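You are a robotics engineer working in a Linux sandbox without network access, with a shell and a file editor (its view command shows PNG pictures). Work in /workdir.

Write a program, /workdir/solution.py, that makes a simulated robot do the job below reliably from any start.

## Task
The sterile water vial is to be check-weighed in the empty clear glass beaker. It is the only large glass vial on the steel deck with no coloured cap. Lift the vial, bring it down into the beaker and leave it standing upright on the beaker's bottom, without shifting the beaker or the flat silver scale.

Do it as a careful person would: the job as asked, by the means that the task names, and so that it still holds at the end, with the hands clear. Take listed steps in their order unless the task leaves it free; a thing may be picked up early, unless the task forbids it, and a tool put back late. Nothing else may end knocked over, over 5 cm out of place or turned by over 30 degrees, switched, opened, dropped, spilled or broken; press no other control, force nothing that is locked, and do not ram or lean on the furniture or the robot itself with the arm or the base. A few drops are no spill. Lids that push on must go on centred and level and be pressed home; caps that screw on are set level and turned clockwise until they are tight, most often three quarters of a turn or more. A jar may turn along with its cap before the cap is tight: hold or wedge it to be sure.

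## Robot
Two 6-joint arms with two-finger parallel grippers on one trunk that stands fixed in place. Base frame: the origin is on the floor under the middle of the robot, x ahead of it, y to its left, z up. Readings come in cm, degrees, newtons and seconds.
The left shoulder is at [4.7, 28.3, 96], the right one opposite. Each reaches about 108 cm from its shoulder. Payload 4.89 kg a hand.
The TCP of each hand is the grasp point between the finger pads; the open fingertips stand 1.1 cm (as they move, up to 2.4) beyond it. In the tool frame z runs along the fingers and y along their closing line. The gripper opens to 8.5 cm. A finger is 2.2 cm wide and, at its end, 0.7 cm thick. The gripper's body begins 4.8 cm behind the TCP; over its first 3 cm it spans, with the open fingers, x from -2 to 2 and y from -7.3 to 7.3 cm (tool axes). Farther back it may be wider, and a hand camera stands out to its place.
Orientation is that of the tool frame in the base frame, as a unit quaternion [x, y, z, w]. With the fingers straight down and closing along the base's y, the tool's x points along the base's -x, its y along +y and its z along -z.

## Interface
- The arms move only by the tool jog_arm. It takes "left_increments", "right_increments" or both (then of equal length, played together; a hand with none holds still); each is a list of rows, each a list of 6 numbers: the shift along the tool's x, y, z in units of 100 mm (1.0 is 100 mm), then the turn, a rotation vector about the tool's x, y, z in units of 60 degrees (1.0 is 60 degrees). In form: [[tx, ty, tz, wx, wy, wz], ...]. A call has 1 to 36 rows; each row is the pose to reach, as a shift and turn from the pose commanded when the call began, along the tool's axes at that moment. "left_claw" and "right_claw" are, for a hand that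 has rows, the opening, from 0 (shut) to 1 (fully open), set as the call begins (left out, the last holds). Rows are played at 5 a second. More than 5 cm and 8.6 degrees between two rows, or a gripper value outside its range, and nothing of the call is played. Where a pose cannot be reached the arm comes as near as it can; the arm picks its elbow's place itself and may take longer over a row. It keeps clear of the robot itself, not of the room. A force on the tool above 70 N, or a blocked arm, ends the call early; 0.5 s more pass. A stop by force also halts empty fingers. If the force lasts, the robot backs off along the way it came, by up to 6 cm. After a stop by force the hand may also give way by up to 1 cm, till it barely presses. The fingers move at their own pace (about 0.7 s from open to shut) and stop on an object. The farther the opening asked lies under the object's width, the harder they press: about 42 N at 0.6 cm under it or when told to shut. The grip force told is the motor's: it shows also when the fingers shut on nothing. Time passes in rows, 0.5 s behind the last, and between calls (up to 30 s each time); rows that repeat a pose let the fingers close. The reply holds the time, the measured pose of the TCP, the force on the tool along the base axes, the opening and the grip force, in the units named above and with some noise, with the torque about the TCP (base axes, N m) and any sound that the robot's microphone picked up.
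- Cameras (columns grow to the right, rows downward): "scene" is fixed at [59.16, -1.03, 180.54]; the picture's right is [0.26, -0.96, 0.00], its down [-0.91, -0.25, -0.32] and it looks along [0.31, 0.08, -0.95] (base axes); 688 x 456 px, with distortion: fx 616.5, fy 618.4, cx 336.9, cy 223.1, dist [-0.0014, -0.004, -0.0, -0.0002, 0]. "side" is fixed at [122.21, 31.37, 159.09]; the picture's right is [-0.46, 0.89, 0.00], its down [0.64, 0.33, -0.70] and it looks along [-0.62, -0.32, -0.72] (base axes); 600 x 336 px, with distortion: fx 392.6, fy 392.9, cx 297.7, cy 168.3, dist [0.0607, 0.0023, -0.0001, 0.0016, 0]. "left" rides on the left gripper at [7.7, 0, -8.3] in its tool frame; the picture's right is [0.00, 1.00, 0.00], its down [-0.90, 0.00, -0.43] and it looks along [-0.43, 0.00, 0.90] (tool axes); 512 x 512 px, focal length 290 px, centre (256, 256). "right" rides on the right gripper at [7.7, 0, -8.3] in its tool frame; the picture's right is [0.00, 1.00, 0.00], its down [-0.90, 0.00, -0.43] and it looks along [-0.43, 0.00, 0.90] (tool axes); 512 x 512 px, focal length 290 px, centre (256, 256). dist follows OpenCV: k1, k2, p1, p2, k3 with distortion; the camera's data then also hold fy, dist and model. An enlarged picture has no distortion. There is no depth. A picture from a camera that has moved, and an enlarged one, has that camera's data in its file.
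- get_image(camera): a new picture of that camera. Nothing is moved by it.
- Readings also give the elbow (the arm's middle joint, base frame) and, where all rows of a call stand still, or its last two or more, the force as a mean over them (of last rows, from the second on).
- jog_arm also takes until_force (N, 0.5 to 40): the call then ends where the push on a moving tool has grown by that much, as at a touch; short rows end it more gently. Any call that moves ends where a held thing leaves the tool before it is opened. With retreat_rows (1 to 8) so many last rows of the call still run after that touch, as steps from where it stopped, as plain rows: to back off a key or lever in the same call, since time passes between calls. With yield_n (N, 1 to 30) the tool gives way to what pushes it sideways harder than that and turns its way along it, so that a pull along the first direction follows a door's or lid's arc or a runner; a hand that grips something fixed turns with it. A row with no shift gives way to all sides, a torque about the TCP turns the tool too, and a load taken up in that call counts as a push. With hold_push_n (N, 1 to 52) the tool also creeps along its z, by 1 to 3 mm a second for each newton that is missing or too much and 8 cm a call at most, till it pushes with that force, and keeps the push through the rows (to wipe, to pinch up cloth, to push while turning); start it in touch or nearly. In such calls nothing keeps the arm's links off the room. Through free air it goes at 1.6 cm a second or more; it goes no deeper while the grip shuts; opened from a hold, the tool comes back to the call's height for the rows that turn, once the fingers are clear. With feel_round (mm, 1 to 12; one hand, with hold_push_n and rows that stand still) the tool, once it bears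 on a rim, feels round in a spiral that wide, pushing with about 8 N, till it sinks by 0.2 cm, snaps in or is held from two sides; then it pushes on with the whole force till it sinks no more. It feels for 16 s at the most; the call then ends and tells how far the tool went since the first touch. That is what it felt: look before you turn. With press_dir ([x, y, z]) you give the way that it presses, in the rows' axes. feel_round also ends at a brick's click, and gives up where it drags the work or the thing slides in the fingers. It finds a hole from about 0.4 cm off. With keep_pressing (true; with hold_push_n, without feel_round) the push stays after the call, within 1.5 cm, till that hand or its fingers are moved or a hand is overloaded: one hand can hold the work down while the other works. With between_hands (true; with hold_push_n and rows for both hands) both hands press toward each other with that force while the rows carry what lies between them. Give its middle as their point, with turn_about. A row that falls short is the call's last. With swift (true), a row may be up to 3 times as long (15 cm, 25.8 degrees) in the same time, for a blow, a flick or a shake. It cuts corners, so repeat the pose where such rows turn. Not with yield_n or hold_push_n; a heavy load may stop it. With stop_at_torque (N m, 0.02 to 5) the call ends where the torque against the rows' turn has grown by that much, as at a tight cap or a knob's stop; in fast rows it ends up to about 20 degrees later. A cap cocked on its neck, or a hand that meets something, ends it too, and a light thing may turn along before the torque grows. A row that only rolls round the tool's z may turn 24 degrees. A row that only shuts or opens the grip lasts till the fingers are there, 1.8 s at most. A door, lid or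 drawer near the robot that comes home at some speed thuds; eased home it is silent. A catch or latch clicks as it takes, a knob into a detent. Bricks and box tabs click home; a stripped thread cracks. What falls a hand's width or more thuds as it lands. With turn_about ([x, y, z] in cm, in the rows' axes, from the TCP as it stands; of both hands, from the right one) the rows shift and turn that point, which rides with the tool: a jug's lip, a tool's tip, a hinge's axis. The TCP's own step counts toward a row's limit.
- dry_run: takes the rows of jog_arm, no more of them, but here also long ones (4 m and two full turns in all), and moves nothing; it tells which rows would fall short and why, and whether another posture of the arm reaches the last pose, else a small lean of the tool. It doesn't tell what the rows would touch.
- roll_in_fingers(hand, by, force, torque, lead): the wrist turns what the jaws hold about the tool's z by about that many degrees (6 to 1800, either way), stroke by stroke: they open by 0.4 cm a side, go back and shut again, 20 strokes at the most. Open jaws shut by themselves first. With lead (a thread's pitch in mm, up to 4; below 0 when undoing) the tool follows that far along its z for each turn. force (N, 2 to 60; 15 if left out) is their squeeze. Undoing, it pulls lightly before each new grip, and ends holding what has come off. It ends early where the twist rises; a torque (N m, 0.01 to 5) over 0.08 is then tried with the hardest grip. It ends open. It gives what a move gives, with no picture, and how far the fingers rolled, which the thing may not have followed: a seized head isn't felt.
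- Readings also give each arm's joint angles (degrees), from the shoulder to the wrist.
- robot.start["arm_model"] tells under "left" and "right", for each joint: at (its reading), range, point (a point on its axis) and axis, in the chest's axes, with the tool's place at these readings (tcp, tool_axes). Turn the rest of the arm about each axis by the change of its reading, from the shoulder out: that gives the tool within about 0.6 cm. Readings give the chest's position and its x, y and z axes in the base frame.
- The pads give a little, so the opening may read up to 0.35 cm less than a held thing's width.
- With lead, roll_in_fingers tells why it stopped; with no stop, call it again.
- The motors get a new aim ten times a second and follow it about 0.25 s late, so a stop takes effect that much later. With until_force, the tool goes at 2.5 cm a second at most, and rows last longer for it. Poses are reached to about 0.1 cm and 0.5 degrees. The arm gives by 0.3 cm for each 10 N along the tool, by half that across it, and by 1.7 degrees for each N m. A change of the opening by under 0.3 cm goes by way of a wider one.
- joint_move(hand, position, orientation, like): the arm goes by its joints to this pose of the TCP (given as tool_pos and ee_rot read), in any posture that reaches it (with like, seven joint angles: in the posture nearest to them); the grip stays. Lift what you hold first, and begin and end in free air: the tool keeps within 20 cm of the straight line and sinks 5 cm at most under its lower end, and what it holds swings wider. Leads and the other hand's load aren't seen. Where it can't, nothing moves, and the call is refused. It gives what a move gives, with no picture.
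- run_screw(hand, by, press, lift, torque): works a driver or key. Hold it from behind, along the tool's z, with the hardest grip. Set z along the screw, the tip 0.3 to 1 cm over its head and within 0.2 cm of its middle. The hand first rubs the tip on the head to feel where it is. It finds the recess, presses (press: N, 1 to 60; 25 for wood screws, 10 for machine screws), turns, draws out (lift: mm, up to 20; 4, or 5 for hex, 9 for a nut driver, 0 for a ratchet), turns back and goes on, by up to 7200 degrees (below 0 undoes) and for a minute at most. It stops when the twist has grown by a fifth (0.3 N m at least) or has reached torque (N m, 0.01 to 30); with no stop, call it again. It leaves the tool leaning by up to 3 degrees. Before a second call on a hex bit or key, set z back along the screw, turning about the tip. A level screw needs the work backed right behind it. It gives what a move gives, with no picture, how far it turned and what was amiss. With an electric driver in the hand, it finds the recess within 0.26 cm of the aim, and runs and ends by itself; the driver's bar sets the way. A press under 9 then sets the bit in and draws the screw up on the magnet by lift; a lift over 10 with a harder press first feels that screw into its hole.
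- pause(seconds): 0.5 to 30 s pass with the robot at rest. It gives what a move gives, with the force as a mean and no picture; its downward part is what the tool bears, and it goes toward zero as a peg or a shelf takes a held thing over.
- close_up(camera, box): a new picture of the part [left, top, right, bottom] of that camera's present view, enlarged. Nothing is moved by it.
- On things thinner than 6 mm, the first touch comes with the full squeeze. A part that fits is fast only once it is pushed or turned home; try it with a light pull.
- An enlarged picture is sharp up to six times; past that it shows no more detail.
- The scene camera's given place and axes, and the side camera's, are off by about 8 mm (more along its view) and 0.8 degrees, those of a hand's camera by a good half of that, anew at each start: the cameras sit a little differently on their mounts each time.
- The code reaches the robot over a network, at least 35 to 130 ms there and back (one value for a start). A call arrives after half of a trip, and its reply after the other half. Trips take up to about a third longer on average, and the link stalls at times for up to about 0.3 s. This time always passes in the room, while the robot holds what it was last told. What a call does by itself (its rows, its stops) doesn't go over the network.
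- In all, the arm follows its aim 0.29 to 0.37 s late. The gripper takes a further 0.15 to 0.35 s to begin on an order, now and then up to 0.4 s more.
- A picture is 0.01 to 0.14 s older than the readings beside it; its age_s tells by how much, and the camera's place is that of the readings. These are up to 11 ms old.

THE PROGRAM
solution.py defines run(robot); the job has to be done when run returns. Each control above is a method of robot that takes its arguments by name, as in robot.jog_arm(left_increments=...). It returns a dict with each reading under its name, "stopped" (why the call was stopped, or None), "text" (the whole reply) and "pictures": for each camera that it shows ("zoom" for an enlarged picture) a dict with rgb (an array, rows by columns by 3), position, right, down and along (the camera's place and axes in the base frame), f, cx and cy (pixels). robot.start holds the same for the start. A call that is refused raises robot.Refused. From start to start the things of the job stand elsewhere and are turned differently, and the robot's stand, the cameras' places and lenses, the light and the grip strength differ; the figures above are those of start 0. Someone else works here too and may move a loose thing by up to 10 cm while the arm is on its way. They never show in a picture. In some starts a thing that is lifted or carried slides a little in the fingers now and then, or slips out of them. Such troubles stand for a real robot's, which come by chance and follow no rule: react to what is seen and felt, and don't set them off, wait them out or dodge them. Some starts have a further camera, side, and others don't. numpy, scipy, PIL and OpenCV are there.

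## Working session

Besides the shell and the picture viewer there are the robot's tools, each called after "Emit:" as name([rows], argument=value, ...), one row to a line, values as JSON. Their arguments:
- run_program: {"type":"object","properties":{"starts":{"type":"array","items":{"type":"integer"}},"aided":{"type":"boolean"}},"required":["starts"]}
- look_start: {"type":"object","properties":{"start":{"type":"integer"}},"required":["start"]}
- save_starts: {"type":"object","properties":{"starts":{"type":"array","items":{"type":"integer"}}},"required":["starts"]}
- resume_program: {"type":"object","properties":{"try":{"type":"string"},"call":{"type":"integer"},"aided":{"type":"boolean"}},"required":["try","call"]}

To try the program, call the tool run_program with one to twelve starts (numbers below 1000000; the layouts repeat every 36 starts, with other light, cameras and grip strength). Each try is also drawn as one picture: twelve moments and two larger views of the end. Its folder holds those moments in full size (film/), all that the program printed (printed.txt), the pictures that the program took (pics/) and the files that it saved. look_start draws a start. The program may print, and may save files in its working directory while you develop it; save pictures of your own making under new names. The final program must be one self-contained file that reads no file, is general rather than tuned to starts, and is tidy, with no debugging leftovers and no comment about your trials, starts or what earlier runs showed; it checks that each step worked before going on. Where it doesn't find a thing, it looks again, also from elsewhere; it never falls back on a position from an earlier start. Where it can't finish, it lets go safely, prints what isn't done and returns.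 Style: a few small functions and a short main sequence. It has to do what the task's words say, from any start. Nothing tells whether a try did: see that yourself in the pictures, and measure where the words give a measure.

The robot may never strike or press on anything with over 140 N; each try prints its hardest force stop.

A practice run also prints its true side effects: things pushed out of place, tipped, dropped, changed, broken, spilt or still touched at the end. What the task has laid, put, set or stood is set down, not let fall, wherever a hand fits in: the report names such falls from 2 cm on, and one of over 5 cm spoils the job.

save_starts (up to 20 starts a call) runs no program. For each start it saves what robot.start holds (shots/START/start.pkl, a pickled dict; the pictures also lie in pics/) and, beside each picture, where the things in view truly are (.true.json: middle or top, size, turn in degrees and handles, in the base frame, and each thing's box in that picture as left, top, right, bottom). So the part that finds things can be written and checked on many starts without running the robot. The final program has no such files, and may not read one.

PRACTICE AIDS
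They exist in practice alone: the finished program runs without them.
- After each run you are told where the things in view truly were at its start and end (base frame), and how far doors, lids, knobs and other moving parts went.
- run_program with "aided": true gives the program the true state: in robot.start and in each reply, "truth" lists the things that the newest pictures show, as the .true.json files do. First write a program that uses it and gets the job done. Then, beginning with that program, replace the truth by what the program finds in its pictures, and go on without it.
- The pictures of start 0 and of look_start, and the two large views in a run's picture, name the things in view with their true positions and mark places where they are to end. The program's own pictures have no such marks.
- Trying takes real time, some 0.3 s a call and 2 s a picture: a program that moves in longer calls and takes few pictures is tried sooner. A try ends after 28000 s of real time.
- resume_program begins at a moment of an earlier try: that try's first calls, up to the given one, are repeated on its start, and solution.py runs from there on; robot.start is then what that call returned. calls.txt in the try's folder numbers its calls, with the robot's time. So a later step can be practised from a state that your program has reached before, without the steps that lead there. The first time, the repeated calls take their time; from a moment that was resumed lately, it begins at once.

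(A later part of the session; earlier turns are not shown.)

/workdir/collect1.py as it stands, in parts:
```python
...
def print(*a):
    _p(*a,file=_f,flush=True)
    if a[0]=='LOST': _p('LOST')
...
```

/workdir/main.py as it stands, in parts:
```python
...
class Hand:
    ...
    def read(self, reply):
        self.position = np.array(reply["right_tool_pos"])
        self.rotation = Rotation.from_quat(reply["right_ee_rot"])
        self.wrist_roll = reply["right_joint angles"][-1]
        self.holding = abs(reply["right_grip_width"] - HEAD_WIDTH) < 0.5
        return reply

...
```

View /workdir/end2.png

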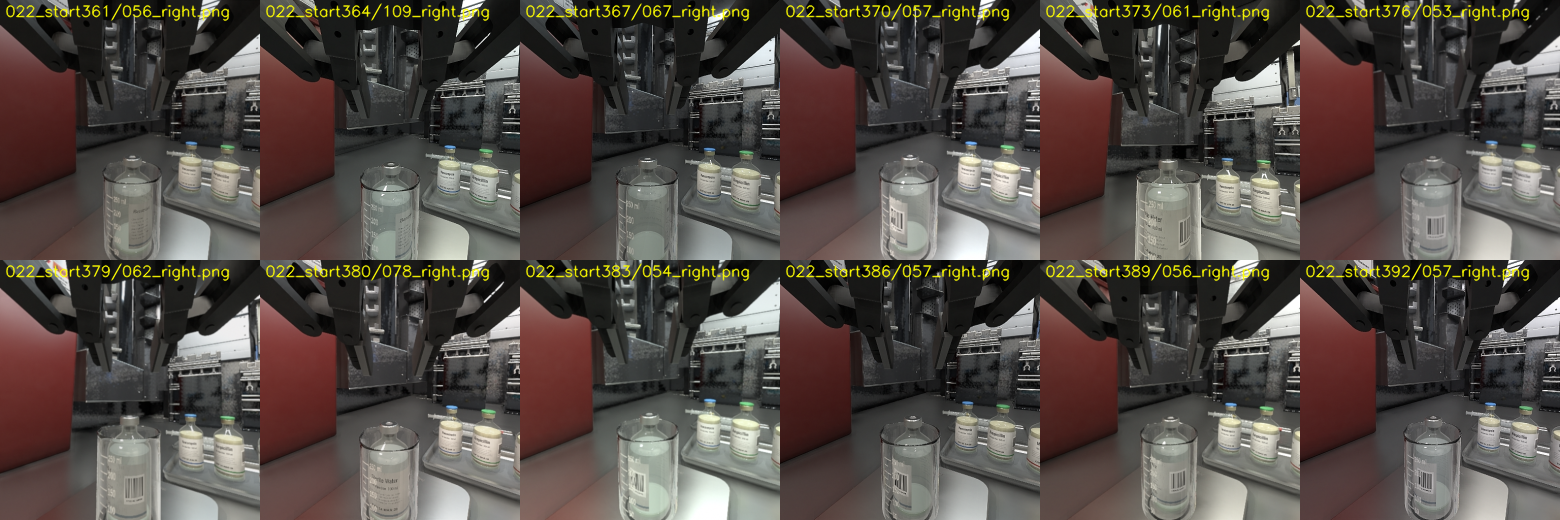

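View /workdir/runs/022_start364/film.png

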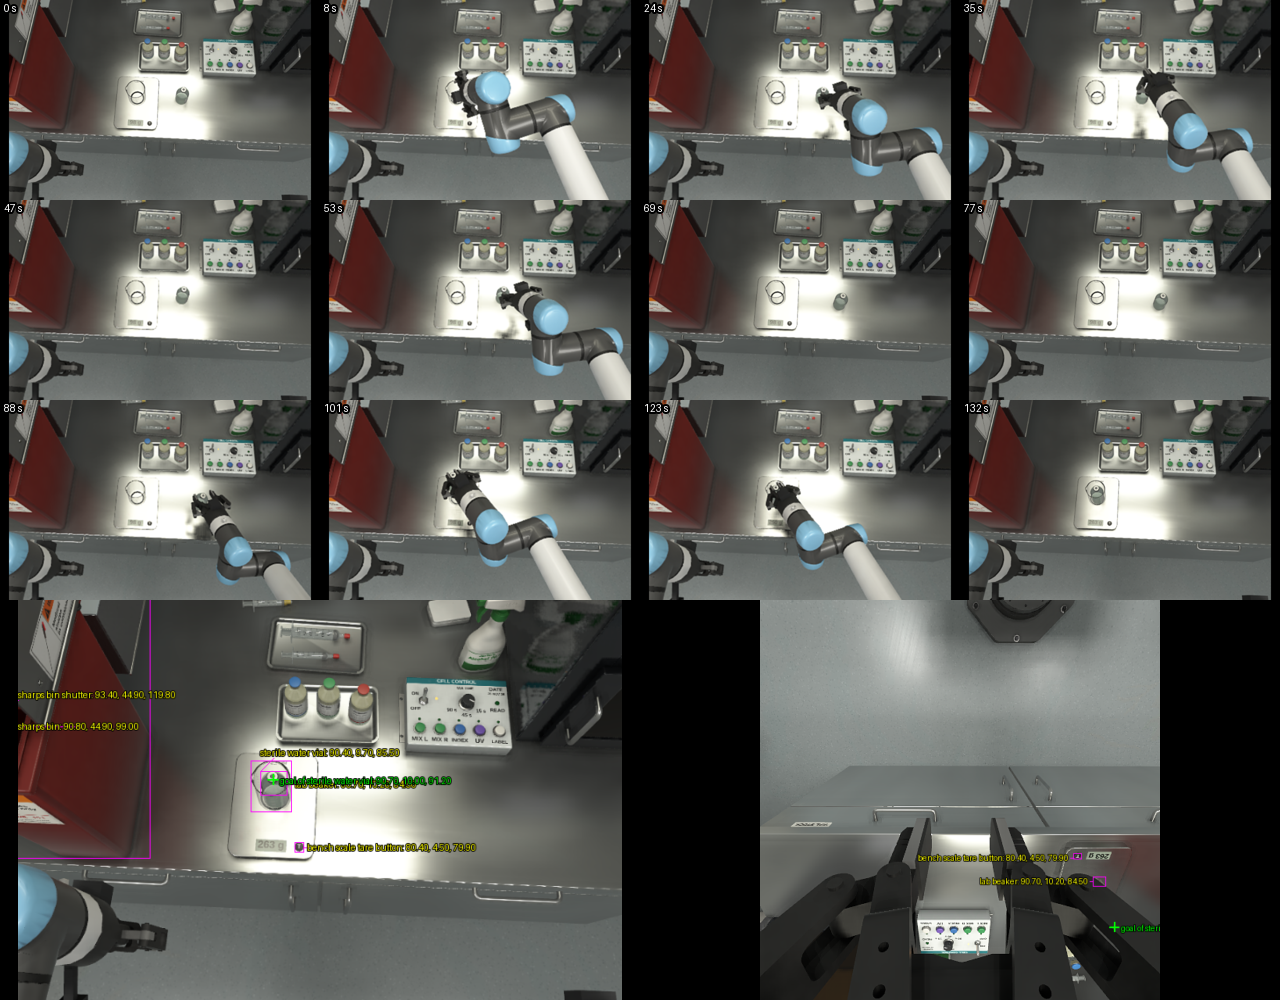

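```bash
cd /workdir && md5sum solution.py main.py && wc -l solution.py && python3 -c "import ast;ast.parse(open('solution.py').read());print('parses')" && grep -nE "open\(|truth|imwrite|pickle|np\.load|np\.save" solution.py; tail -n 70 solution.py
```

```text
cd7d9263b77b80ab2a6b21d0eeef03b1  solution.py
cd7d9263b77b80ab2a6b21d0eeef03b1  main.py
582 solution.py
parses
        set_down(hand, place)
        return
    hand.reach(hand.position + CARRY * UP, step=1.5, within=0.5)
    rotation = turn(UP, heading(place - beaker.middle) - heading(axis)) * hand.rotation
    position = np.r_[place[:2], hand.position[2]]
    hand.reach(position - hand.overreach(position, rotation), rotation, step=2, within=1)
    hand.move(np.r_[hand.position[:2], DECK[2] + VIAL_RADIUS], step=0.3, until_force=2.5)
    hand.grip(HEAD_WIDTH + 1.3)


def check_result(hand, beaker, place):
    view = hand.view()
    vial = view.fit(VIAL, place)
    require(vial.score > VIAL.sure and stands_in(vial, beaker), "the vial is not seen standing in its place")
    require(rim_match(view, beaker) > BEAKER.sure, "the beaker's rim is not seen around the vial")


def put_back(hand):
    """Stand the held vial on the deck; by feel alone if it cannot be seen."""
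    rotation = hand.facing(hand.free_place)
    goal = grip_place(hand.free_place, rotation)
    hand.move(np.r_[goal[:2], hand.position[2]], rotation, step=2.5)
    try:
        set_down(hand, hand.free_place)
    except Setback:
        if hand.holding:
            hand.move(goal - 5 * UP, step=0.3, until_force=4)
            hand.grip(HEAD_WIDTH + 1.3)


def withdraw(hand):
    """Take the hand clear of the deck, with nothing left in it."""
    hand.rise()
    if hand.holding:
        put_back(hand)
        hand.rise()
    hand.move(*hand.rest)


def do_job(hand):
    beaker = find_beaker(hand)
    if not hand.mount.any():
        beaker = calibrate(hand, beaker)
    hand.move(*hand.rest)
    vial = find_vial(hand)
    if stands_in(vial, beaker):
        return
    if vial.axis[2] < 0.5:
        stand_up(hand, vial, beaker)
        raise Setback("the vial had fallen over")
    pick_up(hand, vial)
    carry_low(hand, open_place(vial, beaker))
    beaker = bring_over(hand, beaker)
    place = beaker.middle + (BEAKER_FLOOR + (VIAL.height - BEAKER.height) / 2) * UP
    set_down(hand, place)
    check_result(hand, beaker, place)


def run(robot):
    hand = Hand(robot)
    for _ in range(ATTEMPTS):
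        try:
            do_job(hand)
            print("The vial stands upright in the beaker.")
            return
        except (Setback, robot.Refused) as setback:
            print(f"Setback: {setback}")
        finally:
            withdraw(hand)
    print("Not done: the vial does not stand in the beaker.")
```

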